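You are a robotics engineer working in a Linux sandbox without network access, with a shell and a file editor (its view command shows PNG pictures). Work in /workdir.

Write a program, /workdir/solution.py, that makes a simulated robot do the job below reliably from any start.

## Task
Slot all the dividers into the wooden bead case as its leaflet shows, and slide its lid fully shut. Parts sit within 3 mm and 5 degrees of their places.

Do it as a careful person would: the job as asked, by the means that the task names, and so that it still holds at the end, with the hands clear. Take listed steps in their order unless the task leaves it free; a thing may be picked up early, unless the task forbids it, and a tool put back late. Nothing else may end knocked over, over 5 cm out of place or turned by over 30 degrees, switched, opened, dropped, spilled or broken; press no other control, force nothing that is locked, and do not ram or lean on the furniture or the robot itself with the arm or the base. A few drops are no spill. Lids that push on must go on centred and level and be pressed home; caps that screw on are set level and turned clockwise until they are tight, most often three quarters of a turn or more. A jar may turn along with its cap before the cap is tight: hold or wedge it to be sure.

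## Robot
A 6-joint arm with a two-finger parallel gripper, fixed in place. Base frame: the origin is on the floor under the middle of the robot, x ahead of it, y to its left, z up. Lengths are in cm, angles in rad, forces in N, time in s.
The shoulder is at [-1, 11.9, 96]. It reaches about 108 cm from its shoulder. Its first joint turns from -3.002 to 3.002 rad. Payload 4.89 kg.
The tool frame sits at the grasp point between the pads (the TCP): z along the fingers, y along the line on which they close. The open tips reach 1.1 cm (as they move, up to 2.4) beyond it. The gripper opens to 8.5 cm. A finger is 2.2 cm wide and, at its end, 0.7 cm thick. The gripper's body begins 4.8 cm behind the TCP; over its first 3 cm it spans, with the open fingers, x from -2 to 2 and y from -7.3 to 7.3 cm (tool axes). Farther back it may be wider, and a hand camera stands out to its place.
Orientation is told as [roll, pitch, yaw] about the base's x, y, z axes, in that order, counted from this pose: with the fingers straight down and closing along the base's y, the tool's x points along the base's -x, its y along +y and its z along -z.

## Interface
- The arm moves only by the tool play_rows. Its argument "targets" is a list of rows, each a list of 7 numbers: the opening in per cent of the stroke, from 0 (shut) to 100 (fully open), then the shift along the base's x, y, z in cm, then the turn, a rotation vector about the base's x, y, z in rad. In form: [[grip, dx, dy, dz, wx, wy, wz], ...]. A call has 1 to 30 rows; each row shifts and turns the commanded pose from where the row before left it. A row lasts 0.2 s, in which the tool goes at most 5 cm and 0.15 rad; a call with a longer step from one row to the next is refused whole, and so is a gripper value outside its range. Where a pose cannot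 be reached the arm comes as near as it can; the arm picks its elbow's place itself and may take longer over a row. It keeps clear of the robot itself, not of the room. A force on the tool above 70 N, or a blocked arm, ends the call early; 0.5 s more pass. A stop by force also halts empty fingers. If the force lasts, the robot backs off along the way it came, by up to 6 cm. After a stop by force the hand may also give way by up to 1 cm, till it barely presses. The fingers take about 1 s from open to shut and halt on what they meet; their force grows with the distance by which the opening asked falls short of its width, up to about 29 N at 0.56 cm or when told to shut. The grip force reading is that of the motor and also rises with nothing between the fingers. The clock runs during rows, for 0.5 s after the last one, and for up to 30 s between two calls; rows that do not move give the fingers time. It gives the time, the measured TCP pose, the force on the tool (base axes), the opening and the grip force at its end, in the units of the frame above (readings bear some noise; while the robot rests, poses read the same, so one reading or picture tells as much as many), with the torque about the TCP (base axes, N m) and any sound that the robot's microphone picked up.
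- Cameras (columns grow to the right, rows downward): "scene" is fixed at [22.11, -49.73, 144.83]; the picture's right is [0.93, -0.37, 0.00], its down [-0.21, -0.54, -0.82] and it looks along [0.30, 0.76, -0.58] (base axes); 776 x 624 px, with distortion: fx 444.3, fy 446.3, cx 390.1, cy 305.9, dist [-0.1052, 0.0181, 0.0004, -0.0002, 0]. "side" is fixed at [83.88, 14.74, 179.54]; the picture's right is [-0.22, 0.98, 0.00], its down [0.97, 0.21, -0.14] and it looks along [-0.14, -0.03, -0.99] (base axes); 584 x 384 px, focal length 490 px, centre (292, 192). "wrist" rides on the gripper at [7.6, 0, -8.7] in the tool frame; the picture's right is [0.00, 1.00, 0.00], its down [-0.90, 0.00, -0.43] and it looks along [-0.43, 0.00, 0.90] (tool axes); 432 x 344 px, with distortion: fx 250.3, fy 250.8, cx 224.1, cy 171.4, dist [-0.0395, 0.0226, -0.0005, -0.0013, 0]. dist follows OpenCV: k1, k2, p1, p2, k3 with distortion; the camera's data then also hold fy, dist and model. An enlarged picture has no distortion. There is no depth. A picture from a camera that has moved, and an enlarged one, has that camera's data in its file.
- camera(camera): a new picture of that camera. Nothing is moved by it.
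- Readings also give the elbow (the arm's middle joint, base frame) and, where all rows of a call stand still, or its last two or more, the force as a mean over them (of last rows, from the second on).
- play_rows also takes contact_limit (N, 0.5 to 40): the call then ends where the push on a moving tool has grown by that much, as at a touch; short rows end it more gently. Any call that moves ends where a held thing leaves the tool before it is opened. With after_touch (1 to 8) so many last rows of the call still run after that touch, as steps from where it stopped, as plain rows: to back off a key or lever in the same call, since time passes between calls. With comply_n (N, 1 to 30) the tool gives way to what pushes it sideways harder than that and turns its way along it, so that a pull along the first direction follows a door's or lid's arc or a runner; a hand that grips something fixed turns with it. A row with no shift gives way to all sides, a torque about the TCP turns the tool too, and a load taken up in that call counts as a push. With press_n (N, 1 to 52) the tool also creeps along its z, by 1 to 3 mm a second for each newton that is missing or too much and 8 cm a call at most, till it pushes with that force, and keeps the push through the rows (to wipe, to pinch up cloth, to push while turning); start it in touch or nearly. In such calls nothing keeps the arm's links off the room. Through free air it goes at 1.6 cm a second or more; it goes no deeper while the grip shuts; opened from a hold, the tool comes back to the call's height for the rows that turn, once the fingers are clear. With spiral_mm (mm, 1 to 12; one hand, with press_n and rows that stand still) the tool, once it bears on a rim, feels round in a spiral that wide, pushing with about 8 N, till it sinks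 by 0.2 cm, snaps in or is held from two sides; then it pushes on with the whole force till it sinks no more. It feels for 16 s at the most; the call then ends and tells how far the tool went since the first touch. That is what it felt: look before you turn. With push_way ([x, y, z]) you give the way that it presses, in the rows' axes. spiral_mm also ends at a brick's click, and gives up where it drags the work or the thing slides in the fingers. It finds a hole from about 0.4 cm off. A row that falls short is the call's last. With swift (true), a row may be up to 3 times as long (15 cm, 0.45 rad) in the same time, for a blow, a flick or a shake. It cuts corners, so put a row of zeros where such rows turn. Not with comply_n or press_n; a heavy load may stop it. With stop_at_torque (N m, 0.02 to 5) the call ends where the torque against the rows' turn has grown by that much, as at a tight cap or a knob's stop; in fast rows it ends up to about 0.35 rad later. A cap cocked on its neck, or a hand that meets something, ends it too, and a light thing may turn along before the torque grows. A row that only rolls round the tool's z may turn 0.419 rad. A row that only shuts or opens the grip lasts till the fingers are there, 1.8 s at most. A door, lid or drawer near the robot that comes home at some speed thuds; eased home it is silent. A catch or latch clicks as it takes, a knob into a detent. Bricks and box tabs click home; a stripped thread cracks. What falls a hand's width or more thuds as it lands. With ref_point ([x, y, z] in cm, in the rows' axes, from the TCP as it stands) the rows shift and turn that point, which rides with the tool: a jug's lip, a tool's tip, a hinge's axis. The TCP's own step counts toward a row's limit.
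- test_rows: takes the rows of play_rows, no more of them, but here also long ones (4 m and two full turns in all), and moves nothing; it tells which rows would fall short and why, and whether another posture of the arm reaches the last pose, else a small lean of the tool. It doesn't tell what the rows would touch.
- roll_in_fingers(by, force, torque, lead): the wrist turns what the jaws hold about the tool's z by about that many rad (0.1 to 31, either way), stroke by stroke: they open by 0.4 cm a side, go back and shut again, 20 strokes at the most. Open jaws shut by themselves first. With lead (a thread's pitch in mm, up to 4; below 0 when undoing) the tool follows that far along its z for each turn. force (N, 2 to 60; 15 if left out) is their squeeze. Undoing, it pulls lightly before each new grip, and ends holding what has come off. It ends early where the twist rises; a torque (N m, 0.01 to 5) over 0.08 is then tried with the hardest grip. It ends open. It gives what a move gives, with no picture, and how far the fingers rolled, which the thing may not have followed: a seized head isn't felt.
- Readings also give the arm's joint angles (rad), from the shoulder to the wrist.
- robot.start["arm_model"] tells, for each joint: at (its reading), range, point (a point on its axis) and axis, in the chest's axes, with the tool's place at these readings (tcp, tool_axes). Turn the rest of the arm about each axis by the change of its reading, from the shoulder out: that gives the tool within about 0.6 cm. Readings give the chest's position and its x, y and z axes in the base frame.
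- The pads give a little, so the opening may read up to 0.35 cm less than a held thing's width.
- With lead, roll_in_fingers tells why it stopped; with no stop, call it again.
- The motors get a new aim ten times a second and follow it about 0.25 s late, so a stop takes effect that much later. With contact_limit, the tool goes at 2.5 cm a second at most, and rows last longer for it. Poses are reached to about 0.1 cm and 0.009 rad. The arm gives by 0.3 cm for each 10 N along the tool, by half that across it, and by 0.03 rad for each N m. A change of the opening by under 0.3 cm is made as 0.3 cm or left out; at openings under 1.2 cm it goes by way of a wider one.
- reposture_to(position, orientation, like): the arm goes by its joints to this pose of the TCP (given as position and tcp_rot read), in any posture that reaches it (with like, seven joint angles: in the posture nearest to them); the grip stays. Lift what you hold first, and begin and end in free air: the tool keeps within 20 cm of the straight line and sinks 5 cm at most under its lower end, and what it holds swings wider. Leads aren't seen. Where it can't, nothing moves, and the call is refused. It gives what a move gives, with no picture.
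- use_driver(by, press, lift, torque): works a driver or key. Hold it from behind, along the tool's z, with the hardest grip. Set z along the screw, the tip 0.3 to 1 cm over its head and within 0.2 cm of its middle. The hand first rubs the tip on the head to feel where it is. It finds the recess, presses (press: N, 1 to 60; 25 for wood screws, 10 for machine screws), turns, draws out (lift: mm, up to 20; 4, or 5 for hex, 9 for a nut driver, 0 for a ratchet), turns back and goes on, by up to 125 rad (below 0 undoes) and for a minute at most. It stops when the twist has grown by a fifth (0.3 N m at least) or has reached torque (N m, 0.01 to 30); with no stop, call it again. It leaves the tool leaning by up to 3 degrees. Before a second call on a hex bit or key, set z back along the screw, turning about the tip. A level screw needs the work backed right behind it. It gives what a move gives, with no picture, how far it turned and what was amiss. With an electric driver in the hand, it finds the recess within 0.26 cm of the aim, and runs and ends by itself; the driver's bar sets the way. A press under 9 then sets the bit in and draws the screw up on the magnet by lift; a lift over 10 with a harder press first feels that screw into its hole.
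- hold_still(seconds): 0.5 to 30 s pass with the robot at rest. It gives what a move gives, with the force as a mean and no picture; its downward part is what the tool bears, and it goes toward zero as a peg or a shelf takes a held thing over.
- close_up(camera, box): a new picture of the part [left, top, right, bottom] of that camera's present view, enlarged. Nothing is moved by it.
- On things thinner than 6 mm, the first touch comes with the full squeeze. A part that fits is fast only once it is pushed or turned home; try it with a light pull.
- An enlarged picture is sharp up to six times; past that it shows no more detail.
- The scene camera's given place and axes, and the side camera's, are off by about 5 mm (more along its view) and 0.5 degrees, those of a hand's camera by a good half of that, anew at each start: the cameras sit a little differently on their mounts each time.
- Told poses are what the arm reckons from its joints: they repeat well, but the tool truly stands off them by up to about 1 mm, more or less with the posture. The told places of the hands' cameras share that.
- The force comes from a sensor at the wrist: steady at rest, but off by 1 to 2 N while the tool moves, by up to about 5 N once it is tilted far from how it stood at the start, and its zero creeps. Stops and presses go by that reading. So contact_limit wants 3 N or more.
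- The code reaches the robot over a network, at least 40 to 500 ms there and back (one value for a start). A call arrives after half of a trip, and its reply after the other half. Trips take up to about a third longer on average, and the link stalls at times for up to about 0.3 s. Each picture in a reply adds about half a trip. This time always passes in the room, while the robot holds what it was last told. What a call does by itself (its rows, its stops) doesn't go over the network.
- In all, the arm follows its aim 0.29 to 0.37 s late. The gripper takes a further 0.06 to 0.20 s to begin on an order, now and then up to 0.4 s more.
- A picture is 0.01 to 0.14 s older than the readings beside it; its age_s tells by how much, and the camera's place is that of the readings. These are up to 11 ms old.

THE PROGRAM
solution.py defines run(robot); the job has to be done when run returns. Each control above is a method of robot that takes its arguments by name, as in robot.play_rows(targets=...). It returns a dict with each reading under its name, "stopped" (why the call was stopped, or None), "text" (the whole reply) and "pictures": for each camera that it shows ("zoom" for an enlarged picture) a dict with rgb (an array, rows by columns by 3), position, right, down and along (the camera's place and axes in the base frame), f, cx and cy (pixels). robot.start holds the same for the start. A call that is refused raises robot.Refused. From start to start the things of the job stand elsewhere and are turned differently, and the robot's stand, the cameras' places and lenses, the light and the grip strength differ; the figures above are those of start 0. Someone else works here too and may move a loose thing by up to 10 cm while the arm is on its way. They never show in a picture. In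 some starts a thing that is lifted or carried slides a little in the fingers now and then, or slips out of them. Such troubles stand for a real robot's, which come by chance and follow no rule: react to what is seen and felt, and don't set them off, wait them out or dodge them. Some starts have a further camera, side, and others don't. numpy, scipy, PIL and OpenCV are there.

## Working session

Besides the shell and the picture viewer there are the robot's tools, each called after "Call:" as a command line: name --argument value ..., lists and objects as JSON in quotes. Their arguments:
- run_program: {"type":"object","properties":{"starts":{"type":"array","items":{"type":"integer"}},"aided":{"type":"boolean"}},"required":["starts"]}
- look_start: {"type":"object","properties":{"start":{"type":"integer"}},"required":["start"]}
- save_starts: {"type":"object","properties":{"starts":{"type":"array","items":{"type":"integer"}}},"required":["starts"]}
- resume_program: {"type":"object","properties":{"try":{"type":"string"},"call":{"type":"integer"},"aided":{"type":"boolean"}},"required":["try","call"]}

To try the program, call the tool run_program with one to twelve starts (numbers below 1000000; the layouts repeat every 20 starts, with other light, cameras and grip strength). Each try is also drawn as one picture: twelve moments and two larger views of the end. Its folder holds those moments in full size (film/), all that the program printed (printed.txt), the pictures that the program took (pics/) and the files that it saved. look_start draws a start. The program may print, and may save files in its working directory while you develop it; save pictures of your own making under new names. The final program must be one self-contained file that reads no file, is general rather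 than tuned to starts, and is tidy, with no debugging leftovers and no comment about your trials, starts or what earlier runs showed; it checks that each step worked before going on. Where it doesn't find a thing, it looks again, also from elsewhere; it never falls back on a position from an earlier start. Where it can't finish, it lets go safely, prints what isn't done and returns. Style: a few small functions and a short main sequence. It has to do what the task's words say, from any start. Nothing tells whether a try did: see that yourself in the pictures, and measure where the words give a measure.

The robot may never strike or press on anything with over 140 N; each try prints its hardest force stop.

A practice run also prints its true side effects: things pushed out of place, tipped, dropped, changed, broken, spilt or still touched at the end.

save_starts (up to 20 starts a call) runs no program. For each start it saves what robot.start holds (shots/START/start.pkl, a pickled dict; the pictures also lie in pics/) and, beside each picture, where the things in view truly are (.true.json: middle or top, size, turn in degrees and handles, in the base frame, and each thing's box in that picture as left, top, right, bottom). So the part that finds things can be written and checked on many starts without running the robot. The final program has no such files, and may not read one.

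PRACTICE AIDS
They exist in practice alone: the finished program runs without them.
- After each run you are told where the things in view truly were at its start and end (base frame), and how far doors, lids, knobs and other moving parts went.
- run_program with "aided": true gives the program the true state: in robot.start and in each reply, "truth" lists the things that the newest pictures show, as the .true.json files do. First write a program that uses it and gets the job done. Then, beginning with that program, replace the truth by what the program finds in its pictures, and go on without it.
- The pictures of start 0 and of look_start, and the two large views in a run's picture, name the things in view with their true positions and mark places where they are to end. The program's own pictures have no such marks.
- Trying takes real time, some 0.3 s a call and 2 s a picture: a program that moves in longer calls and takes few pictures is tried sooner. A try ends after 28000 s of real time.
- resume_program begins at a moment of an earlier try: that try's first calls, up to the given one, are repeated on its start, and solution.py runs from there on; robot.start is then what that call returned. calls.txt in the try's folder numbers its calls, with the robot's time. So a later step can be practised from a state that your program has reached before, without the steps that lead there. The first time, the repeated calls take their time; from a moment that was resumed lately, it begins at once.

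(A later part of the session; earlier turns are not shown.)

```bash
cd /workdir && cat dev/act.py | head -520
```

```text
# The arm and its surroundings

class Arm:
    """The robot. A pose of the hand has z up and x away from the camera when the fingers point down."""

    def __init__(self, robot):
        self.robot, self.reading = robot, robot.start
        self.aim, self.opening = self.hand, AJAR
        self.mount, self.white = np.eye(4), None    # corrections of the camera's pose and of its colours

    @property
    def hand(self):
        return frame(*self.reading['position'], *self.reading['tcp_rot'][::-1])

    @property
    def gap(self):
        return self.reading['finger_gap']

    @property
    def upward_force(self):
        return self.reading['ft_force'][2]

    @property
    def holds(self):
        return self.opening == 0 and self.gap > 0.15

    def rows(self, goal, step):
        """Rows from the aim to the goal. The hand turns the way that keeps its wrist untwisted."""
        start, end = (np.r_[pose[:3, 3], angles(pose)] for pose in (self.aim, goal))
        for at in start, end:
            untwisted = np.arctan2(at[1] - 12, at[0] - FIRST_JOINT[0])
            at[3] = untwisted + wrap(at[3] - untwisted)
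        count = int(max(norm((end - start)[:3]) / step, norm((end - start)[3:]) / min(0.13, step / 10))) + 1
        poses = [frame(*at) for at in np.linspace(start, end, count + 1)]
        self.aim = goal
        return [np.r_[self.opening, (b - a)[:3, 3], Rotation.from_matrix(b[:3, :3] @ a[:3, :3].T).as_rotvec()].tolist()
                for a, b in zip(poses, poses[1:])]

    def move(self, *goals, step=3.5, **options):
        """Go through the goals in straight lines; tells whether nothing stopped the arm."""
        rows = [row for goal in goals for row in self.rows(goal, step)]
        rows = [row for row in rows if np.any(np.abs(row[1:]) > 1e-6)] or rows[:1]
        for first in range(0, len(rows), 30):
            self.reading = self.robot.play_rows(targets=rows[first:first + 30], **options)
            if self.reading['stopped'] or 'out of reach' in self.reading['text']:
                self.aim = self.hand
                return False
        return True

    def go(self, *goals, **options):
        if not self.move(*goals, **options):
            raise Trouble(self.reading['stopped'] or 'out of reach')

    def settle(self, goal, **options):
        """Go to the goal and take out what the arm misses it by."""
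        self.go(goal, **options)
        for _ in range(4):
            shift = goal[:3, 3] - self.hand[:3, 3]
            turn = wrap(angles(goal) - angles(self.hand))
            shift[:2] *= np.hypot(*shift[:2]) > 0.06
            shift[2] *= abs(shift[2]) > 0.07
            turn *= abs(turn) > 0.0055
            if not (shift.any() or turn.any()):
                return
            self.go(frame(*(self.aim[:3, 3] + 0.6 * shift), *(angles(self.aim) + 0.6 * turn)))

    def fingers(self, opening):
        self.opening = opening
        self.reading = self.robot.play_rows(targets=[[opening, 0, 0, 0, 0, 0, 0]])
        return self.gap

    def picture(self):
        return self.robot.camera(camera='wrist')['pictures']['wrist']

    def look(self):
        return View(self.picture(), self.hand, self.white, self.mount)


class Bench:
    """What is known of the table and of the things on it."""

    def __init__(self, arm):
        self.arm = arm
        self.z, self.views = None, []               # the table's height, and the last views of all of it
        self.front = self.wall = None               # maps of the space before the table, and of the leaflet
        self.leaflet = np.empty((0, 3))             # points of the leaflet at the table's height
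        self.edge, self.back = -np.inf, np.inf      # x of the table's front and of the leaflet's foot
        self.case = self.handle = self.front_divider = None
        self.room = np.eye(4)                       # pose of the case at which there is room for the lid
        self.rack = np.eye(4)
        self.drawn = np.zeros(3)                    # how far the rack has been drawn from its place
        self.standing = {LONG: [], SHORT: []}       # poses of the dividers in the rack
        self.seated = []                            # filled slots
        self.loose = False                          # the divider that is being fitted has left the rack
        self.held = None                            # its pose in the hand, while it is held as it should be
        self.rack_tries = self.misses = 0           # tries in a row at a standing divider, and at a loose one
        self.dice = np.random.default_rng(0)

    def dividers(self):
        standing = [(shape, pose) for shape, poses in self.standing.items() for pose in poses]
        return standing + [(shape, self.case @ slot) for shape, slot in self.seated]

    def heights(self, points):
        """The level of the table, the case, the rack or a known divider at these points."""
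        case = np.where(within(points, self.case, 8.8, 5.8), FLOOR, CASE.size[2]) * within(points, self.case, 9.9, 6.6)
        rack = np.where(within(points, self.rack, 3.2, 11), RACK_FLOOR, COMBS) * within(points, self.rack, 5.6, 10.8)
        dividers = [(pose[2, 3] + shape.size[2] - self.z) * within(points, pose, shape.size[0] / 2, 0.2)
                    for shape, pose in self.dividers()]
        return self.z + np.max([case, rack, *dividers], axis=0)

    def above(self, at, height, yaw=0.):
        return frame(at[0], at[1], self.z + height, yaw)

    def facing(self, pose):
        """The same place, with the hand's camera on the side away from the leaflet."""
        nearest = min(self.leaflet - pose[:3, 3], key=norm, default=outward(pose)) * (1, 1, 0)
        return turned_like(pose, nearest / (norm(nearest) + 0.1) + 0.5 * outward(pose) / radius(pose))

    def foot(self, y):
        """The x up to which the table is free of the leaflet there."""
        return self.leaflet[abs(self.leaflet[:, 1] - y) < 1, 0].min(initial=self.back + 10)

    def intrusion(self, hand):
        """How far the hand or the wrist would reach into the leaflet."""
        along_arm = frame(*hand[:3, 3], azimuth(hand) - np.arcsin(13.4 / radius(hand)))
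        offsets = np.vstack([carry(hand, HAND_OUTLINE), carry(along_arm, WRIST_OUTLINE)])[:, None] - self.leaflet
        x, y, z = np.moveaxis(offsets, -1, 0)
        return (x - LEAFLET_LEAN * z)[(abs(y) < 1) & (z < LEAFLET_HEIGHT)].max(initial=-np.inf)

    def leaned_clear(self, tips):
        """The hand with its shut fingertips at this pose, leaned back as far as the leaflet demands."""
        hands = [frame(*tips[:3, 3], pitch=-lean) @ frame(z=TIP, yaw=yaw_of(tips)) for lean in (0, 0.25, 0.45)]
        return next((hand for hand in hands if self.intrusion(hand) < -0.5), hands[-1])

    def travel(self, goal):
        """Go up, across in front of the leaflet and down to the goal.
        The hand doesn't turn among the tall things to the right of the case."""
        here = self.arm.aim
        top = max(min(here[2, 3], goal[2, 3]), self.z + CLEAR)
        path = [frame(*pose[:2, 3], max(top, pose[2, 3]), yaw_of(pose)) for pose in (here, goal)]
        turns = abs(wrap(yaw_of(here) - yaw_of(goal))) > 0.4
        if turns or abs(here[1, 3] - goal[1, 3]) > 12:
            low = turns and top < self.z + 20
            pivot = here[0, 3], max(here[1, 3], self.case[1, 3]) if low else here[1, 3]
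            route = (here[:2, 3], here), (pivot, here), (pivot, goal), (goal[:2, 3], goal)
            lane = self.edge + 15, self.back - 15
            path[1:1] = [frame(np.clip(x, *lane), y, top, yaw_of(pose)) for (x, y), pose in route]
        self.arm.go(*path, goal)

    def look_from(self, pose):
        """A view from this pose, or from as near to it as the arm's reach and the leaflet allow."""
        pose = frame(*outward(pose) * min(0, (REACH - 6) / radius(pose) - 1)) @ pose
        self.travel(frame(-max(0, self.intrusion(pose) + 2)) @ pose)
        return self.arm.look()

    def look_around(self, pose):
        """Views of a thing from both of its sides and from above."""
        over = self.above(pose[:2, 3], 21, yaw_of(pose))
        return [self.look_from(over @ frame(2, side)) for side in (-10, 10, 0)]

    def survey(self):
        """Look over the table from three places, and map it."""
        arm, shots = self.arm, []
        arm.go(raised(arm.aim, max(0, 100 - arm.aim[2, 3])))
        for y in sorted((-20, 5, 30), reverse=bool(arm.aim[1, 3] > 5)):
            arm.go(frame(48, y, 113, pitch=-0.3))
            shots.append((arm.picture(), arm.hand))
        if arm.white is None:
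            arm.white = table_colour(np.vstack([picture['rgb'] for picture, _ in shots]))
        self.views = [View(*shot, arm.white, arm.mount) for shot in shots]
        if self.z is None:
            self.z = min(np.arange(60, 90, 0.5), key=self.mismatch) - 1.5
        points, plan = self.chart(0)
        inside = np.cumsum(opened(plan['table'] > 0.5, 5), axis=0) > 0
        self.front = ~inside
        self.wall = inside & closed(large_parts(opened(inside & (plan['white'] > 0.5), 3), 100), 25)
        self.leaflet = points[self.wall]
        self.edge, self.back = (points[mask][:, 0].min(initial=np.inf) for mask in (inside, self.wall))

    def mismatch(self, z):
        """How much the survey's views disagree on where the table shows, if it is that high."""
        plans = [view.plan(grid((75, 0), z, 50, 1)) for view in self.views]
        pairs = list(zip(plans, plans[1:] + plans[:1]))
        shown = np.array([(a['table'] + b['table']) * a['seen'] * b['seen'] for a, b in pairs])
        return np.sum(shown == 1) / (1 + np.sum(shown > 0))

    def chart(self, height):
        """Points at that height over the table, and the materials that the survey shows there."""
        points = grid((75, 0), self.z + height, 55, 0.5)
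        plans = [view.plan(points) for view in self.views]
        count = np.maximum(sum(plan['seen'] for plan in plans), 1)
        return points, {name: sum(plan[name] for plan in plans) / count for name in plans[0]}


# The case

def is_case(found):
    return found.share > 0.55 and min(found.counts[:2]) >= 8 and found.counts.sum() >= 40


def case_candidates(points, plan, least_score):
    filling = np.maximum(plan['wood'], np.maximum(plan['teal'], plan['orange']))
    layers = [(plan['wood'] - plan['table'], block(9.6, 6.3, (7.6, 4.3))),
              (filling - plan['table'], block(8, 5)),
              (plan['table'], block(13, 9.7, (11.4, 8.1)))]
    return [raised(pose, -2) for score, pose in search(points, layers, HALF_TURN, 17)[:4] if score > least_score]


def first_sight_of_case(bench):
    """A rough pose of the case, while the table's height isn't known yet."""
    bench.z = None
    bench.survey()
    for pose in case_candidates(*bench.chart(2), 1.5):
        view = bench.look_from(bench.above(pose[:2, 3], 25))
        found = fit([view], CASE, pose, (2, 2, 2, 0.1, 0, 0), (3, 2, 1, 0.4))
        if found.share > 0.4:
            return found.pose
    raise Trouble('the case is not in sight')


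def calibrate(bench):
    """Find the case, feel the height of its floor, and learn from it how the camera sits on the hand."""
    arm, rough = bench.arm, first_sight_of_case(bench)
    x, y, z = rough[:3, 3]
    arm.opening = 0
    arm.go(frame(x, y, z + 8))
    if arm.move(frame(x, y, z + 1.5), step=0.15, contact_limit=3):
        raise Trouble("the case's floor wasn't felt")
    bench.z = arm.hand[2, 3] - TIP - FLOOR
    arm.opening = AJAR
    arm.go(bench.above((x, y), 8))
    views = []
    for height, yaw, ahead in ((12, 0, -2), (17, 1.2, 1), (25, 0, 0), (17, -1.2, 1)):
        arm.go(bench.above((x, y), height, yaw) @ frame(ahead))
        views.append(arm.look())
    starts = [bench.above((x, y), 0, yaw_of(rough) + flip) for flip in (0, np.pi)]
    mount_slack = 0.4, 0.4, 0.4, 0.008, 0.008, 0.008
    found = best_of(fit(views, CASE, start, LEVEL, (1.5, 1, 0.6, 0.3, 0.2), mount_slack) for start in starts)
    if not is_case(found) or abs(bench.z - z) > 1.5:
        raise Trouble('the views of the case disagree')
    bench.case, arm.mount = found.pose, found.mount


def track_case(bench, view, close=False):
    """Renew the case's pose from a view; tells whether it was near where it had been.
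    A close view need not show much of the outline, if that agrees with the pose."""
    found = fit([view], CASE, bench.case, LEVEL, (1, 0.5, 0.2))
    agrees = close and found.share > 0.4 and found.counts.sum() >= 20 and distance(found.pose, bench.case) < 0.3
    if agrees or is_case(found):
        bench.case = found.pose
        return True
    return False


def find_case(bench):
    """Look for the case about where it was, from higher up each time."""
    for height, ahead in ((22, 0), (30, -4), (34, -10)):
        view = bench.look_from(bench.above(bench.case[:2, 3] + (ahead, 0), height))
        points = grid(bench.case[:2, 3], bench.z + 2, 30, 0.5)
        others = [turned_like(pose, bench.case[:3, 0]) for pose in case_candidates(points, view.plan(points), 0)]
        fits = [fit([view], CASE, bench.case, LEVEL, (1, 0.5, 0.2)),
                *(fit([view], CASE, pose, LEVEL, (2, 1, 0.5, 0.2)) for pose in others)]
        fits = [found for found in fits if is_case(found) and found.share > 0.68 and found.counts.sum() >= 75]
        if fits:
            bench.case = best_of(fits).pose
            return
    raise Trouble('the case is not in sight')


# Holding things

def ajar(shape):
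    return (shape.size[1] + 1) / STROKE * 100


def grasp(arm, shape, pose):
    """Come down on a thing and shut the fingers; gives its pose in the hand."""
    goal = pose @ inv(GRIP[shape])
    arm.move(goal, step=0.5, contact_limit=4)
    if arm.hand[2, 3] > goal[2, 3] + 0.7 or abs(arm.fingers(0) - shape.size[1]) > 0.45 * shape.size[1]:
        arm.fingers(ajar(shape))
        raise Trouble(f'the fingers missed the {shape.name}')
    return frame(*(inv(arm.hand) @ pose)[:3, 3] * (1, 0, 1))


def in_hand(arm, view, shape, held):
    """The held thing's pose in the hand, as the view shows it."""
    if not arm.holds:
        raise Trouble(f'the {shape.name} has slipped out of the fingers')
    return inv(view.hand) @ fit_lengthwise(view, shape, view.hand @ held, PINCHED).pose


def true_up(arm, shape, rest, held, askew=False):
    """Press the held thing level on the case's rim, and so feel how deep it hangs in the fingers.
    If it has slid or was taken askew, take it anew there. Gives its pose in the hand."""
    for _ in range(3):
        arm.go(raised(rest @ inv(held), 2.6))
        if arm.move(raised(arm.aim, -4.6), step=0.4, contact_limit=12):
            raise Trouble(f'the {shape.name} has slipped out of the fingers')
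        pose = arm.hand @ held
        felt = inv(arm.hand) @ frame(*pose[:2, 3], rest[2, 3], yaw_of(pose), 0, angles(pose)[2])
        seen = in_hand(arm, arm.look(), shape, felt)
        if not askew and distance(seen, held) < 0.35 and distance(seen, GRIP[shape]) < 0.6:
            arm.go(raised(arm.aim, 1), step=1)
            return seen
        pose = arm.hand @ seen
        arm.fingers(ajar(shape))
        held, askew = grasp(arm, shape, frame(*pose[:3, 3], yaw_of(pose))), False
    raise Trouble(f'the {shape.name} keeps sliding in the fingers')


def shove(bench, start, way):
    """Bring the shut fingertips down to the start, beside a thing, and push it along."""
    arm = bench.arm
    arm.opening = 0
    bench.travel(bench.above(start[:2, 3], TIP + 6, yaw_of(start)))
    if arm.move(raised(start, TIP), step=0.3, contact_limit=3):
        arm.move(frame(*way) @ arm.aim, step=0.4, contact_limit=8)
        arm.go(frame(*-0.5 * way / norm(way)) @ arm.aim)


def free_spot(bench, shape, near, least_radius=0):
    """A place for a divider on the freest part of the table about near."""
    points, plan = bench.chart(0)
    free = (plan['table'] > 0.5) & ~within(points, bench.case, 10, 7) & (points[..., 0] < bench.back - 2)
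    reach = norm(points[..., :2] - FIRST_JOINT, axis=-1)
    allowed = (reach >= least_radius) & (reach < REACH - 4) & (points[..., 0] < bench.back - 7)
    layers = [(3 * (free - plan['haze'].clip(0)), block(shape.size[0] / 2 + 1.5, 3.5)),
              (free - 0.02 * norm(points - near[:3, 3], axis=-1), block(12, 7)),
              (9 * allowed, block(0.1, 0.1))]
    return bench.facing(search(points, layers, HALF_TURN[::3], 14)[0][1])


def set_down(bench, place):
    """Lower what the fingers hold onto the table there, and let go.
    A divider is leaned over, away from the tall things, so that it comes to lie flat."""
    arm = bench.arm
    lean = 0.6 * (arm.gap < 0.6)
    roll = np.copysign(lean, place[:3, 1] @ (2, -1, 0))
    bench.travel(bench.above(place[:2, 3], 9, yaw_of(place)) @ frame(roll=roll))
    arm.move(raised(arm.aim, -8), step=0.3, contact_limit=3)
    arm.go(raised(arm.aim, lean))
    arm.fingers((arm.gap + 1.2) / STROKE * 100)
    arm.go(arm.aim @ frame(z=4), step=1)


def let_go(bench):
    if bench.arm.holds and bench.case is not None:
        set_down(bench, free_spot(bench, LONG, bench.case))


# Dividers in the rack

def find_rack(bench, shape):
    bench.survey()
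    points, plan = bench.chart(2)
    colour = plan[shape.material] * ~within(points, bench.case, 12, 9) * ~bench.wall
    bench.front_divider = raised(search(points, [(colour, block(7, 7)), (colour, block(3, 3))], [0], 7)[0][1], -2)


def upright_dividers(bench, view, shape):
    """Rough poses of the dividers of this kind that the view shows in the rack, the nearest first."""
    half = shape.size[0] / 2
    points = grid(view.hand[:2, 3], bench.z + RACK_FLOOR + shape.size[2], 25, 0.15)
    colour = view.plan(points)['faint ' + shape.material] * ~within(points, bench.case, 10.4, 7.1)
    layers = [(colour, block(half, 0.16)), (-0.5 * colour, block(half + 1, 1.5, (half + 0.2, 1.1)))]
    poses = []
    for score, pose in search(points, layers, np.radians(np.arange(0, 180, 2)), half + 2):
        is_parallel = all(abs(pose[:3, 0] @ other[:3, 0]) > 0.98 for other in poses)
        if score > 0.35 and is_parallel and not any(within(pose[:3, 3], other, half, 2) for other in poses):
            along = carry(inv(pose), points[(colour > 0.3) & within(points, pose, half + 2.5, 0.4)])[:, 0]
            poses.append(pose @ frame(np.percentile(along, (1, 99)).mean(), 0, -shape.size[2]))
    rows = [[pose for pose in poses if within(pose[:3, 3], other, 3.5, 20)] for other in poses]
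    return sorted(max(rows, key=len, default=[]), key=radius)


def sight_rack(bench, shape):
    """Look at the rack from straight over the nearest divider of this kind. The farthest of all marks its end."""
    for _ in range(4):
        if bench.front_divider is None:
            find_rack(bench, shape)
        view = bench.look_from(raised(bench.front_divider @ frame(2), 25))
        poses = upright_dividers(bench, view, shape)
        if not poses:
            bench.front_divider = None
            continue
        offset = inv(bench.front_divider) @ poses[0]
        bench.front_divider = bench.facing(poses[0])
        if abs(offset[0, 3]) < 2 and abs(offset[1, 3]) < 7 and abs(offset[1, 0]) < 0.2:
            other = SHORT if shape is LONG else LONG
            bench.standing = {shape: poses, other: upright_dividers(bench, view, other)}
            last = max(poses + bench.standing[other], key=radius)
            bench.rack = min((last @ frame(y=y, z=-RACK_FLOOR) for y in (-9, 9)), key=radius)
            return
    bench.standing[shape], bench.loose = [], True
    raise Trouble(f'no {shape.name} is in the rack')


def note_hidden(bench, views, shape):
    """Add the standing dividers that others hid from the view over the rack."""
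    for view in views:
        for pose in upright_dividers(bench, view, shape):
            is_known = any(within(pose[:3, 3], other, 6, 1.8) for other in bench.standing[shape])
            if within(pose[:3, 3], bench.rack, 3, 17) and not is_known:
                bench.standing[shape].append(pose)


def draw_rack(bench, shape):
    """Slide the rack nearer by the held divider, if the last of its kind is out of reach or behind the leaflet."""
    arm, last = bench.arm, bench.facing(bench.standing[shape][-1])
    across = arm.aim[:3, 1] * -np.sign(arm.aim[:3, 1] @ outward(last))
    for_reach = (REACH - radius(last)) * radius(last) / (across @ outward(last))
    length = min(max(for_reach, bench.intrusion(last @ inv(GRIP[shape])) + 0.6), 10 - norm(bench.drawn))
    if length > 0.3:
        drag = frame(*length * across)
        bench.rack, bench.drawn = drag @ bench.rack, bench.drawn + length * across
        bench.standing = {kind: [drag @ pose for pose in poses] for kind, poses in bench.standing.items()}
        arm.go(drag @ arm.aim, step=0.5, contact_limit=8)


def sight_empty_rack(bench):
    view = bench.look_from(raised(bench.facing(bench.rack), 28))
    points = grid(bench.rack[:2, 3], bench.z + 1, 28, 0.25)
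    plan = view.plan(points)
    body = (plan['seen'] - plan['table'] - plan['white']) * ~within(points, bench.case, 11, 8)
    layers = [(body, block(5.6, 10.8)), (-body, block(7.6, 12.8, (5.6, 10.8)))]
    bench.rack = raised(search(points, layers, HALF_TURN, 15)[0][1], -1)
    return bench.rack


def return_rack(bench):
    """Slide the empty rack back, if it has been drawn far."""
    if norm(bench.drawn) < RACK_PLAY:
        return
    before = sight_empty_rack(bench)
    near = before[:3, 1] * np.sign(before[:3, 1] @ bench.drawn)
    shove(bench, bench.facing(frame(*12.7 * near) @ raised(before, 0.25)), -near * (near @ bench.drawn + 1))
    bench.drawn += (sight_empty_rack(bench) - before)[:3, 3]
    if norm(bench.drawn) >= RACK_PLAY:
        raise Trouble("the rack isn't back in its place")


def take_divider(bench, shape):
    """Take the nearest divider of this kind from the rack; gives its pose in the hand."""
    arm = bench.arm
    sight_rack(bench, shape)
    bench.rack_tries += 1
    if bench.rack_tries > 2:
        bench.standing[shape].pop(0)
        bench.loose, bench.rack_tries = True, 0
        raise Trouble(f"the nearest {shape.name} doesn't stand in the rack as it should")
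    pose = bench.facing(bench.standing[shape][0])
    arm.opening = AJAR
    bench.travel(raised(pose @ inv(GRIP[shape]), 4.2))
    view = arm.look()
    starts = [pose @ frame(y=1.4 * lean, roll=lean) for lean in (0, -0.13, 0.13)]
    found = best_of(fit([view], shape, start, LEVEL, (1.2, 0.6, 0.3, 0.15)) for start in starts)
    found = fit_lengthwise(view, shape, found.pose, (0.5, 0.1, 0, 0.01, 0, 0))
    if found.share < 0.4 or found.counts[0] < 15:
        raise Trouble(f'the {shape.name} has moved')
    pose = frame(*carry(found.pose, (0, 0, 1.4))[:2], pose[2, 3], yaw_of(found.pose))
    arm.go(raised(pose @ inv(GRIP[shape]), 3))
    held = grasp(arm, shape, pose)
    bench.standing[shape].pop(0)
    bench.loose, bench.rack_tries = True, 0
    if bench.standing[shape]:
        draw_rack(bench, shape)
    arm.go(raised(arm.aim, 2), step=0.5)
    return held


# Dividers that have slipped out of the fingers

def find_loose(bench, shape):
    """Look for a divider that lies about: under the hand, then all over the table.
    Gives the pose of its middle, and views of it."""
    view = bench.look_from(bench.above(bench.arm.aim[:2, 3], 25))
    if not track_case(bench, view):
        find_case(bench)
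        bench.survey()
    known = [pose for kind, pose in bench.dividers() if kind is shape]

    def sighted(views, points):
        colour = np.mean([view.sample(view.evidence(shape, known), points).clip(0) for view in views], axis=0)
        colour *= points[..., 0] < [bench.foot(y) for y in points[0, :, 1]]
        layers = [(colour, block(shape.size[0] / 2, width)) for width in (0.3, 1.4)]
        return search(points, layers, HALF_TURN, 10)[0]

    score, rough = sighted([view], grid(view.hand[:2, 3], bench.z + 1.5, 30, 0.3))
    if score < 0.7:
        bench.survey()
        far = sighted(bench.views, grid((75, 0), bench.z + 1.5, 55, 0.4))
        score, rough = far if far[0] > score + 0.2 or score < 0.4 else (score, rough)
    if score < 0.4:
        bench.loose = False
        raise Trouble(f'a {shape.name} is lost')
    rough = bench.facing(rough)
    views = bench.look_around(rough)
    if shape is LONG and within(rough[:3, 3], bench.rack, 16, 18):
        note_hidden(bench, views, SHORT)
    return bench.facing(locate(views, shape, known, rough, bench.z)), views


def pinches(bench, shape, pose, aim=0):
    """Ways to pinch a loose divider from above that are clear of the things about it.
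    The nearer to the aim on its length, the deeper and the freer, the better."""
    yaw, pitch, roll = angles(pose)
    half, end = shape.size[2] / 2, shape.size[0] / 2 - 0.45
    sin, cos = abs(np.sin(roll)), abs(np.cos(roll))
    opening, top = 2 * (half * sin + 0.15 * cos) + 1, half * cos + 0.15 * sin
    footprint = np.mgrid[-1.2:1.21:0.2, -1:1.01:0.05, -TIP:-TIP:1j].reshape(3, -1).T * (1, opening / 2 + 0.8, 1)
    found = []
    for x, spare in product(np.arange(-end, end + 0.1, 0.5), (0.6, 1.4) if abs(roll) < 0.6 else (0,)):
        hand = frame(*pose[:3, 3], yaw, pitch * (abs(pitch) > 0.06)) @ frame(x, 0, TIP - top + spare)
        tips = carry(hand, footprint)
        room = np.min(np.maximum(tips[:, 2], bench.z) - bench.heights(tips))
        if room > -0.45 and radius(hand) < REACH + 1 and (intrusion := bench.intrusion(hand)) < 1.5:
            cost = abs(x - aim) + spare + 3 * (spare > 0 and room < 0.4) + max(0, intrusion)
```

```bash
cd /workdir && sed -n 520,981p dev/act.py
```

```text
            cost = abs(x - aim) + spare + 3 * (spare > 0 and room < 0.4) + max(0, intrusion)
            found.append(Pinch(cost, hand, opening / STROKE * 100, 0.3 if spare else 1.3 if room < 0.9 else 0.6))
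    return found


def drag_loose(bench, shape, pose):
    """Put the fingertips on a divider that can't be pinched, and draw it to where it can."""
    arm, z, level = bench.arm, pose[2, 3], frame(*pose[:3, 3], yaw_of(pose))
    tip, face = patch(1.2, 0.9), patch(shape.size[0] / 2, shape.size[2] / 2)
    spots = [level @ frame(x, y) for y in (0, -0.4, 0.4, -0.8, 0.8) for x in (0, -1.5, 1.5, -3, 3)]
    spot = min(spots, key=lambda spot: max(bench.heights(carry(spot, tip)).max(), z + 0.2))

    def cost(way):
        blocked = any(bench.heights(carry(spot, tip) + part * way).max() > z + 0.5 for part in (0.5, 1))
        before, after = (np.maximum(bench.heights(carry(level, face) + part * way), z - 0.4).mean() for part in (0, 1))
        best = min((pinch.cost for pinch in pinches(bench, shape, frame(*way) @ pose)), default=12)
        hand = frame(*way) @ raised(level, TIP)
        too_far = max(0, bench.intrusion(hand), radius(hand) - REACH)
        return 20 * blocked + 30 * (after - before) + best + 3 * too_far + 8 * bench.dice.random()

    way = min((level[:3, :2] @ way for way in ((3.5, 0), (-3.5, 0), (0, 2.5), (0, -2.5))), key=cost)
    hand = bench.leaned_clear(spot)
    arm.opening = 0
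    bench.travel(hand @ frame(z=8))
    arm.go(hand @ frame(z=4))
    arm.move(raised(hand, 1), raised(hand, bench.z - z), step=0.2, contact_limit=3)
    arm.move(arm.aim, frame(*way) @ arm.aim, step=0.25, press_n=4, contact_limit=12)
    arm.go(arm.hand @ frame(z=4), step=1)


def shoves(bench, shape, pose):
    """Ways to push a loose divider along itself by one of its ends, as (start, way), the most direct first."""
    level, half, found = frame(*pose[:3, 3], yaw_of(pose)), shape.size[0] / 2, []
    for y, end in product((0, -0.3, 0.3, -0.6, 0.6, -0.9, 0.9), bench.dice.permutation((1, -1))):
        height = bench.heights(carry(level @ frame(end * (half - 1), y), patch(4.2, 1.35))).max() + 0.3
        ahead = bench.heights(carry(level @ frame(-end * (half + 2)), patch(2, 0.3))).max()
        start = bench.facing(frame(*carry(level, (end * (half + 1.8), y, 0))[:2], height, yaw_of(pose) + np.pi / 2))
        way = -end * 5.5 * level[:3, 0]
        hands = raised(start, TIP), frame(*way) @ raised(start, TIP)
        is_free = ahead < pose[2, 3] and all(radius(hand) < REACH and bench.intrusion(hand) < 1 for hand in hands)
        if is_free and height < carry(pose, (end * half, 0, 0))[2] + 0.8 * np.cos(angles(pose)[2]):
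            found.append((start, way))
    return found


def nudge(bench, shape, pose):
    """Move a divider that can't be pinched. One that stands or leans is mostly pushed by its end."""
    ways = shoves(bench, shape, pose)
    if ways and bench.dice.random() < 0.7:
        shove(bench, *ways[0])
    else:
        drag_loose(bench, shape, pose)


def pinch_loose(bench, shape, pose):
    """Pinch a loose divider by its faces or by its edges, and lift it; gives the pose of its middle in the hand.
    After a miss, another place along it is tried."""
    arm = bench.arm
    ways = pinches(bench, shape, pose, shape.size[0] * (bench.dice.random() - 0.5) * (bench.misses > 0))
    needs_nudge = not ways or bench.misses % 3 == 2
    bench.misses += bool(ways)
    if needs_nudge:
        nudge(bench, shape, pose)
        raise Trouble(f'the {shape.name} lies out of grasp')
    pinch = min(ways, key=lambda pinch: pinch.cost)
    arm.opening = pinch.opening
    bench.travel(raised(pinch.hand, max(2, bench.z + TIP + 4.7 - pinch.hand[2, 3])))
    arm.move(raised(pinch.hand, -pinch.sink), step=0.2, contact_limit=3)
    gap = arm.fingers(0) if arm.hand[2, 3] < pinch.hand[2, 3] + 0.7 else 0
    if not (0.15 < gap < 0.45 or 1.5 < gap < 2.95):
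        arm.fingers(pinch.opening)
        raise Trouble(f'the fingers missed the {shape.name}')
    held = inv(arm.hand) @ pose
    arm.go(raised(arm.aim, 2), step=0.5)
    bench.misses = 0
    return held


def stand_up(bench, shape, side):
    """Turn a divider that is held by its edges into one held by its faces: with the fingers pointing slightly
    upward and loosened, it tips over onto the lower pad. The edge on that side of the hand becomes its top."""
    arm = bench.arm
    place = free_spot(bench, shape, arm.aim, 66)
    place = bench.above(place[:2, 3], 26, azimuth(place) - side * np.pi / 2)
    arm.go(bench.above(arm.aim[:2, 3], 22, yaw_of(arm.aim)), place, place @ frame(roll=side * 1.75))
    arm.fingers(38)
    arm.fingers(0)
    arm.go(place)


def pick_up(bench, shape):
    """Pick up a loose divider; gives its pose in the hand.
    If it can't be held upright, it is laid where that is easier."""
    arm = bench.arm
    pose, views = find_loose(bench, shape)
    held = pinch_loose(bench, shape, pose)
    if arm.gap > 2.7 and abs(held[0, 3]) < 0.6 and abs(held[1, 2]) > 0.97:
        upper, lower = (notch_contrast(views, shape, pose, heights) for heights in ((0.5, 1), (-0.5, -1)))
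        notched_side = np.copysign(1, held[1, 2] * (upper - lower))
        stand_up(bench, shape, notched_side if shape is LONG else -notched_side)
        held = frame(held[0, 3], 0, -0.5)
    if arm.holds and arm.gap < 0.45 and abs(held[0, 3]) < 1.6:
        return frame(held[0, 3], 0, held[2, 3] - shape.size[2] / 2)
    if arm.holds:
        set_down(bench, free_spot(bench, shape, bench.case) @ frame(-held[0, 3]))
    raise Trouble(f"the {shape.name} isn't held upright")


# Fitting a divider

def check_notches(arm, shape, held):
    """The long dividers go in with their notches up, the short ones with their notches down."""
    view = arm.look()
    near = shape._replace(notches=[x for x in shape.notches if -7 < x + held[0, 3] < -1])
    contrast = notch_contrast([view], near, view.hand @ in_hand(arm, view, shape, held), [shape.size[2] - 0.1])
    if (contrast > 0.07) != (shape is LONG):
        raise Trouble(f'the {shape.name} is upside down')


def bring_to_case(bench, shape, slot):
    """Carry the held divider to the case, and true it up across one of the corners there."""
    arm = bench.arm
    if bench.held is None or not arm.holds:
        raise Trouble(f"the {shape.name} isn't held as it should be")
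    over_slot = raised(slot @ inv(GRIP[shape]), 7)
    bench.travel(bench.case @ over_slot)
    if not track_case(bench, arm.look()):
        find_case(bench)
        bench.travel(bench.case @ over_slot)
    corners = [bench.case @ frame(side * 9.45, 6.3, CASE.size[2], -side * np.pi / 4) for side in (1, -1)]
    rests = [bench.facing(corner @ frame(y=-0.39 * shape.size[0])) for corner in corners]
    rest = max(rests, key=lambda pose: pose[:3, 0] @ (bench.case @ slot)[:3, 0])
    held, bench.held = bench.held, None
    held = true_up(arm, shape, rest, held)
    check_notches(arm, shape, held)
    bench.held = held


def line_up(bench, shape, held, place):
    """Bring the held divider to a pose in the case's frame, by what the camera shows of both."""
    arm = bench.arm
    for _ in range(4):
        view = arm.look()
        held = in_hand(arm, view, shape, held)
        if not track_case(bench, view, close=True):
            raise Trouble('the case has moved')
        goal = bench.case @ place @ inv(held)
        if distance(goal, view.hand) < 0.5:
            arm.settle(goal, step=1)
            return held
        arm.go(goal, step=1, contact_limit=6)
    raise Trouble(f"the {shape.name} doesn't come to rest over its place")


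def slot_in(bench, shape, slot):
    """Lower the held divider into its slots and let go. A long one goes down between the walls askew,
    where it has play, and is straightened on top of its slots. One that is pushed on with an end caught would jam."""
    slot = inv(bench.case) @ bench.facing(bench.case @ slot)
    bring_to_case(bench, shape, slot)
    arm, held = bench.arm, bench.held
    side = np.sign((inv(bench.case @ slot) @ arm.aim)[1, 0])

    def at(height, skew=0.):
        return raised(slot, height - FLOOR) @ frame(yaw=side * skew)

    def hand_at(*where):
        return bench.case @ at(*where) @ inv(held)

    def lower_to(height):
        return arm.move(raised(arm.aim, (hand_at(height) - arm.hand)[2, 3]), step=0.2, contact_limit=6)

    skew = 0.25 * (shape is LONG)
    arm.go(raised(arm.aim, 1.5), hand_at(6.7, skew))
    arm.go(hand_at(4.8, skew), step=0.4, contact_limit=4)
    held = line_up(bench, shape, held, at(4.8, skew))
    unloaded = arm.upward_force
    if shape is LONG:
        arm.go(hand_at(3.7, skew), hand_at(3.7, 0.14), step=0.25, contact_limit=4)
        arm.move(raised(arm.aim, -0.9), step=0.1, contact_limit=3.5)
        height = (inv(bench.case) @ arm.hand @ held)[2, 3]
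        arm.go(hand_at(height), step=0.25)
        held = line_up(bench, shape, held, at(height))
    if not lower_to(RIBS - 0.5) or arm.upward_force > unloaded + 1.4:
        raise Trouble(f'the {shape.name} has caught on top of its slots')
    lower_to(-0.2)
    short = (arm.hand - hand_at(FLOOR))[2, 3]
    if short > 0.6:
        raise Trouble(f'the {shape.name} stopped {short:.1f} cm above the floor')
    arm.fingers(AJAR)
    arm.go(raised(arm.aim, 3.5), step=1)


def press_home(bench, shape, slot):
    """Press on the slot's divider with a fingertip; tells how far its top stands above its place."""
    arm = bench.arm
    top = bench.facing(bench.case @ slot) @ frame(0.7 * (shape is LONG), 0.2, shape.size[2] + TIP)
    arm.opening = 0
    arm.go(frame(*top[:2, 3], arm.aim[2, 3], yaw_of(top)))
    arm.fingers(0)
    arm.move(raised(top, -0.5), step=0.2, contact_limit=6)
    proud = arm.hand[2, 3] - top[2, 3]
    arm.go(raised(arm.aim, 1))
    arm.opening = AJAR
    return proud


def fill_slot(bench, shape, slot):
    let_go(bench)
    bench.held = pick_up(bench, shape) if bench.loose else take_divider(bench, shape)
    persist(bench, 4, slot_in, shape, slot)
    if abs(press_home(bench, shape, slot)) > 0.25:
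        raise Trouble(f"the {shape.name} isn't seated")
    bench.seated.append((shape, slot))
    bench.loose = False


# The lid

def sight_handle(bench, rough):
    """The pose of the lid's handle, if it is near this place. A lid on the table lies on its hazy side."""
    view = bench.look_from(bench.above(rough[:2, 3], 24))
    points = grid(rough[:2, 3], bench.z + 1.5, 24, 0.3)
    plan = view.plan(points)
    near = norm(points[..., :2] - rough[:2, 3], axis=-1) < 14
    layers = [(plan['wood'] * near, block(2.3, 0.6)), (-2 * plan['wood'], block(4.2, 2.4, (3.4, 1.6)))]
    score, pose = search(points, layers, HALF_TURN, 5)[0]
    if score < 0.5:
        return None

    def haze(pose):
        return plan['haze'][within(points, pose @ frame(y=6), 8.8, 3.5)].mean() + 0.04 * pose[:3, 0] @ rough[:3, 0]

    views = bench.look_around(bench.facing(pose))
    middle = turned_like(locate(views, HANDLE, [], pose, bench.z), rough[:3, 0])
    pose = frame(*middle[:3, 3], *angles(middle)[:2]) @ frame(z=-0.6 * HANDLE.size[2])
    found = fit(views, HANDLE, pose, (0.5, 0.5, 0.5, 0.1, 0.1, 0.2), (0.5, 0.3, 0.2, 0.15))
    if found.pose[2, 3] < bench.z + 0.6:
        flat = bench.above(found.pose[:2, 3], SHEET, yaw_of(found.pose))
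        found = fit(views, HANDLE, max((flat, flat @ frame(yaw=np.pi)), key=haze), LEVEL, (0.3, 0.15))
    is_wall = within(found.pose[:3, 3], bench.case, 10.2, 6.9) and found.pose[2, 3] < bench.z + 3.1
    return found.pose if found.share > 0.6 and not is_wall else None


def lid_candidates(bench):
    """Places where the lid's handle may be: where it was last, where the table shows a hazy sheet with a wooden bar,
    and on the case."""
    if bench.handle is not None:
        yield bench.handle
    bench.survey()
    points, plan = bench.chart(1)
    sheet = -HANDLE_ON_LID[:2, 3]
    layers = [(plan['wood'], block(2.3, 0.6)), (plan['table'], block(5, 3.6, (3.6, 2.2))),
              (plan['haze'], block(8.8, 5.7, at=sheet)), (-plan['haze'], block(12, 8.9, (10, 6.9), sheet))]
    yield from (pose for score, pose in search(points, layers, np.radians(np.arange(0, 360, 5)), 18)[:3] if score > 1.3)
    yield bench.case if bench.handle is None else bench.above(bench.case[:2, 3], 0, yaw_of(bench.handle))


def find_handle(bench):
    for rough in lid_candidates(bench):
        handle = sight_handle(bench, rough)
        if handle is not None:
            bench.handle = handle
            return handle
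    raise Trouble('the lid is not in sight')


def drag_case(bench, goal):
    """Slide the case over the table by its middle divider."""
    arm = bench.arm
    find_case(bench)
    middle = bench.facing(bench.case @ SLOTS[-1][1])
    arm.opening = AJAR
    bench.travel(raised(middle @ inv(GRIP[SHORT]), 3))
    grasp(arm, SHORT, middle)
    held = inv(arm.aim) @ bench.case
    arm.move(goal @ inv(held), step=0.5, contact_limit=12)
    bench.case = bench.above((arm.aim @ held)[:2, 3], 0, yaw_of(arm.aim @ held))
    arm.fingers(AJAR)
    arm.go(raised(arm.aim, 3.5), step=1)
    if abs(press_home(bench, *SLOTS[-1])) > 0.25:
        raise Trouble("the middle divider isn't seated")


def make_room(bench):
    """If the lid couldn't be held in front of the case, move the case as little as is needed."""
    lid = bench.handle @ inv(HANDLE_ON_LID)
    bench.survey()
    points, plan = bench.chart(0)
    taken = (plan['table'] <= 0.1) & ~within(points, bench.case, 14, 11)
    flat = bench.front | within(points, bench.rack, 12, 15) | within(points, lid, 12, 9)
    in_way_of_lid = points[bench.wall | opened(taken & ~flat, 5)]
    in_way_of_case = points[bench.wall | opened(taken, 3) | within(points, lid, 9.4, 6.3)]

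    def moved(move):
        return frame(*(bench.case[:3, 3] + (*move[:2], 0)), yaw_of(bench.case) + move[2])

    def lid_fits(move, margin):
        is_free = not within(in_way_of_lid, moved(move) @ frame(y=-12.7), 9.4 + margin, 6.3 + margin).any()
        return is_free and radius(moved(move) @ frame(y=-16.5)) <= REACH - 2

    def case_passes(move):
        way = (1, 1.5), (0.25, 0.5), (0.5, 0.5), (0.75, 0.5)
        return not any(within(in_way_of_case, moved(move * part), 9.9 + gap, 6.6 + gap).any() for part, gap in way)

    moves = np.mgrid[-16:8.1:2, -12:12.1:2, -2:2.1:0.25].reshape(3, -1).T
    for margin, move in product((2.6, 1.2), sorted(moves, key=lambda move: norm(move * (1, 1, 10)))):
        if lid_fits(move, margin) and (not move.any() or case_passes(move)):
            bench.room = moved(move)
            if move.any():
                drag_case(bench, bench.room)
            return
    raise Trouble('there is no room for the lid in front of the case')


def take_handle(bench, handle):
    """Grasp the lid's handle; gives its pose in the hand."""
    bench.arm.opening = 34
    bench.travel(handle @ inv(GRIP[HANDLE]) @ frame(z=2.5))
    return grasp(bench.arm, HANDLE, handle)


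def start_in_grooves(bench, held, flip):
    """Carry the held lid to the case's low wall, and slide it in with its leading edge dipped onto that wall."""
    arm = bench.arm

    def handle_at(depth, height, dip=0., skew=0.):
        """The handle's pose with the lid's leading edge that far past the case's front and over the low wall."""
        edge = bench.case @ frame(0, depth - 6.6, LEDGE + height, roll=-dip)
        return edge @ frame(y=-6.3, yaw=skew) @ HANDLE_ON_LID @ flip

    arm.go(raised(arm.aim, 2), step=0.5)
    bench.travel(handle_at(10.5, 11) @ inv(held))
    found = fit([arm.look()], CASE, bench.case, LEVEL, (0.5, 0.2))
    if min(found.counts[:2]) < 8 or distance(found.pose, bench.case) > 0.4:
        raise Trouble('the case has moved')
    askew = bench.handle[2, 3] > bench.z + 0.6
    for left in reversed(range(3)):
        held = true_up(arm, HANDLE, handle_at(11.5, CASE.size[2] - LEDGE, skew=0.25), held, askew)
        arm.go(raised(arm.aim, 1), handle_at(0.5, 2.8, 0.03) @ inv(held))
        arm.settle(handle_at(0.5, 0.5, 0.03) @ inv(held), step=1, contact_limit=5)
        has_slid = distance(in_hand(arm, arm.look(), HANDLE, held), held) > 0.08
        if not (has_slid and left):
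            break
        arm.go(raised(arm.aim, 3))
    way = (0.5, -0.08, 0.03), (2, -0.05, 0.03), (3, 0.03), (6, 0.03)
    if not arm.move(*(handle_at(*at) @ inv(held) for at in way), step=0.2, contact_limit=8):
        if arm.holds:
            arm.move(handle_at(-1, 0.1) @ inv(held), step=0.5, contact_limit=8)
        raise Trouble("the lid doesn't go into its grooves")


def enter_lid(bench):
    """Take the lid the way round that twists the wrist least, and leave it half in its grooves; else put it back."""
    arm = bench.arm

    def twist(flip):
        poses = [pose @ flip for pose in (bench.handle, bench.case, bench.case @ frame(y=-16))]
        return max(abs(wrap(yaw_of(pose) - azimuth(pose))) for pose in poses)

    flip = min((np.eye(4), frame(yaw=np.pi)), key=twist)
    held = take_handle(bench, bench.handle @ flip)
    home = arm.aim
    try:
        start_in_grooves(bench, held, flip)
        arm.fingers(ajar(HANDLE))
        arm.go(raised(arm.aim, 4), step=1)
    except Trouble:
        if arm.holds:
            set_down(bench, home)
        raise
    finally:
        bench.handle = bench.above(arm.hand[:2, 3], 0, yaw_of(arm.hand)) @ flip


def push_lid(bench):
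    """Push the lid by its handle with one finger, a little farther than it can go: the case then slides along.
    A lid that sits askew in its grooves is straightened first."""
    arm = bench.arm
    handle = bench.facing(bench.above(bench.handle[:2, 3], LEDGE + SHEET + 0.1, yaw_of(bench.handle)))
    local = inv(bench.case) @ handle
    y, z = local[1:3, 3]

    def hand_at(y):
        return turned_like(bench.case @ frame(0, y, z), handle[:3, 0]) @ inv(GRIP[HANDLE])

    if abs(local[1, 0]) > 0.03:
        take_handle(bench, handle)
        arm.move(hand_at(y - 0.5), hand_at(max(y, SHUT - 6)), step=0.2, contact_limit=8)
        arm.fingers(ajar(HANDLE))
    else:
        arm.opening = ajar(HANDLE)
        bench.travel(raised(hand_at(y), 2))
        arm.go(hand_at(y), step=0.5, contact_limit=4)
    arm.move(hand_at(SHUT + 0.9), step=0.4, contact_limit=8)
    arm.go(frame(*-0.5 * bench.case[:3, 1]) @ arm.aim)
    bench.handle = bench.above(arm.aim[:2, 3], 0, yaw_of(bench.case))
    arm.go(raised(arm.aim, 4), step=1)


def shut_lid(bench):
    """Look where the lid is and take it a step on, until it is seen to be shut."""
    for _ in range(6):
        let_go(bench)
        find_case(bench)
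        local = inv(bench.case) @ find_handle(bench)
        x, y, z = local[:3, 3]
        is_square = min(abs(local[0, 0]), local[2, 2]) > 0.985
        in_grooves = is_square and abs(x) < 1.5 and -17 < y < SHUT + 0.5 and 2.9 < z < 4
        if in_grooves and y > SHUT - 0.2:
            return
        if in_grooves:
            push_lid(bench)
        elif z < 0.6 and distance(bench.case @ frame(y=-16), bench.room @ frame(y=-16)) > 2:
            make_room(bench)
        else:
            enter_lid(bench)
    raise Trouble("the lid isn't shut")


# The job

def back_off(bench):
    """Rise clear of the things on the table, with the fingers pointing down."""
    arm = bench.arm
    arm.aim = arm.hand
    height = arm.aim[2, 3] if bench.z is None else max(arm.aim[2, 3], bench.z + CLEAR)
    arm.move(frame(*arm.aim[:2, 3], height, yaw_of(arm.aim)), step=1)


def persist(bench, tries, step, *arguments):
    """Try a step until it has worked."""
    for left in reversed(range(tries)):
        try:
            return step(bench, *arguments)
        except (Trouble, bench.arm.robot.Refused) as trouble:
            back_off(bench)
            if not left:
                raise
            print(f'Trying again: {trouble}')


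def give_up(bench, trouble):
    missing = len(SLOTS) - len(bench.seated)
    print(f"Not done: {missing} of {len(SLOTS)} dividers aren't in, and the lid isn't shut ({trouble}).")
    with suppress(Trouble, bench.arm.robot.Refused):
        let_go(bench)
        back_off(bench)


def run(robot):
    bench = Bench(Arm(robot))
    try:
        persist(bench, 5, calibrate)
        for shape, slot in SLOTS:
            persist(bench, 24, fill_slot, shape, slot)
        with suppress(Trouble):
            persist(bench, 4, return_rack)
        persist(bench, 10, shut_lid)
    except (Trouble, robot.Refused) as trouble:
        give_up(bench, trouble)
    if norm(bench.drawn) >= RACK_PLAY:
        print("Not done: the rack isn't back in its place.")
```

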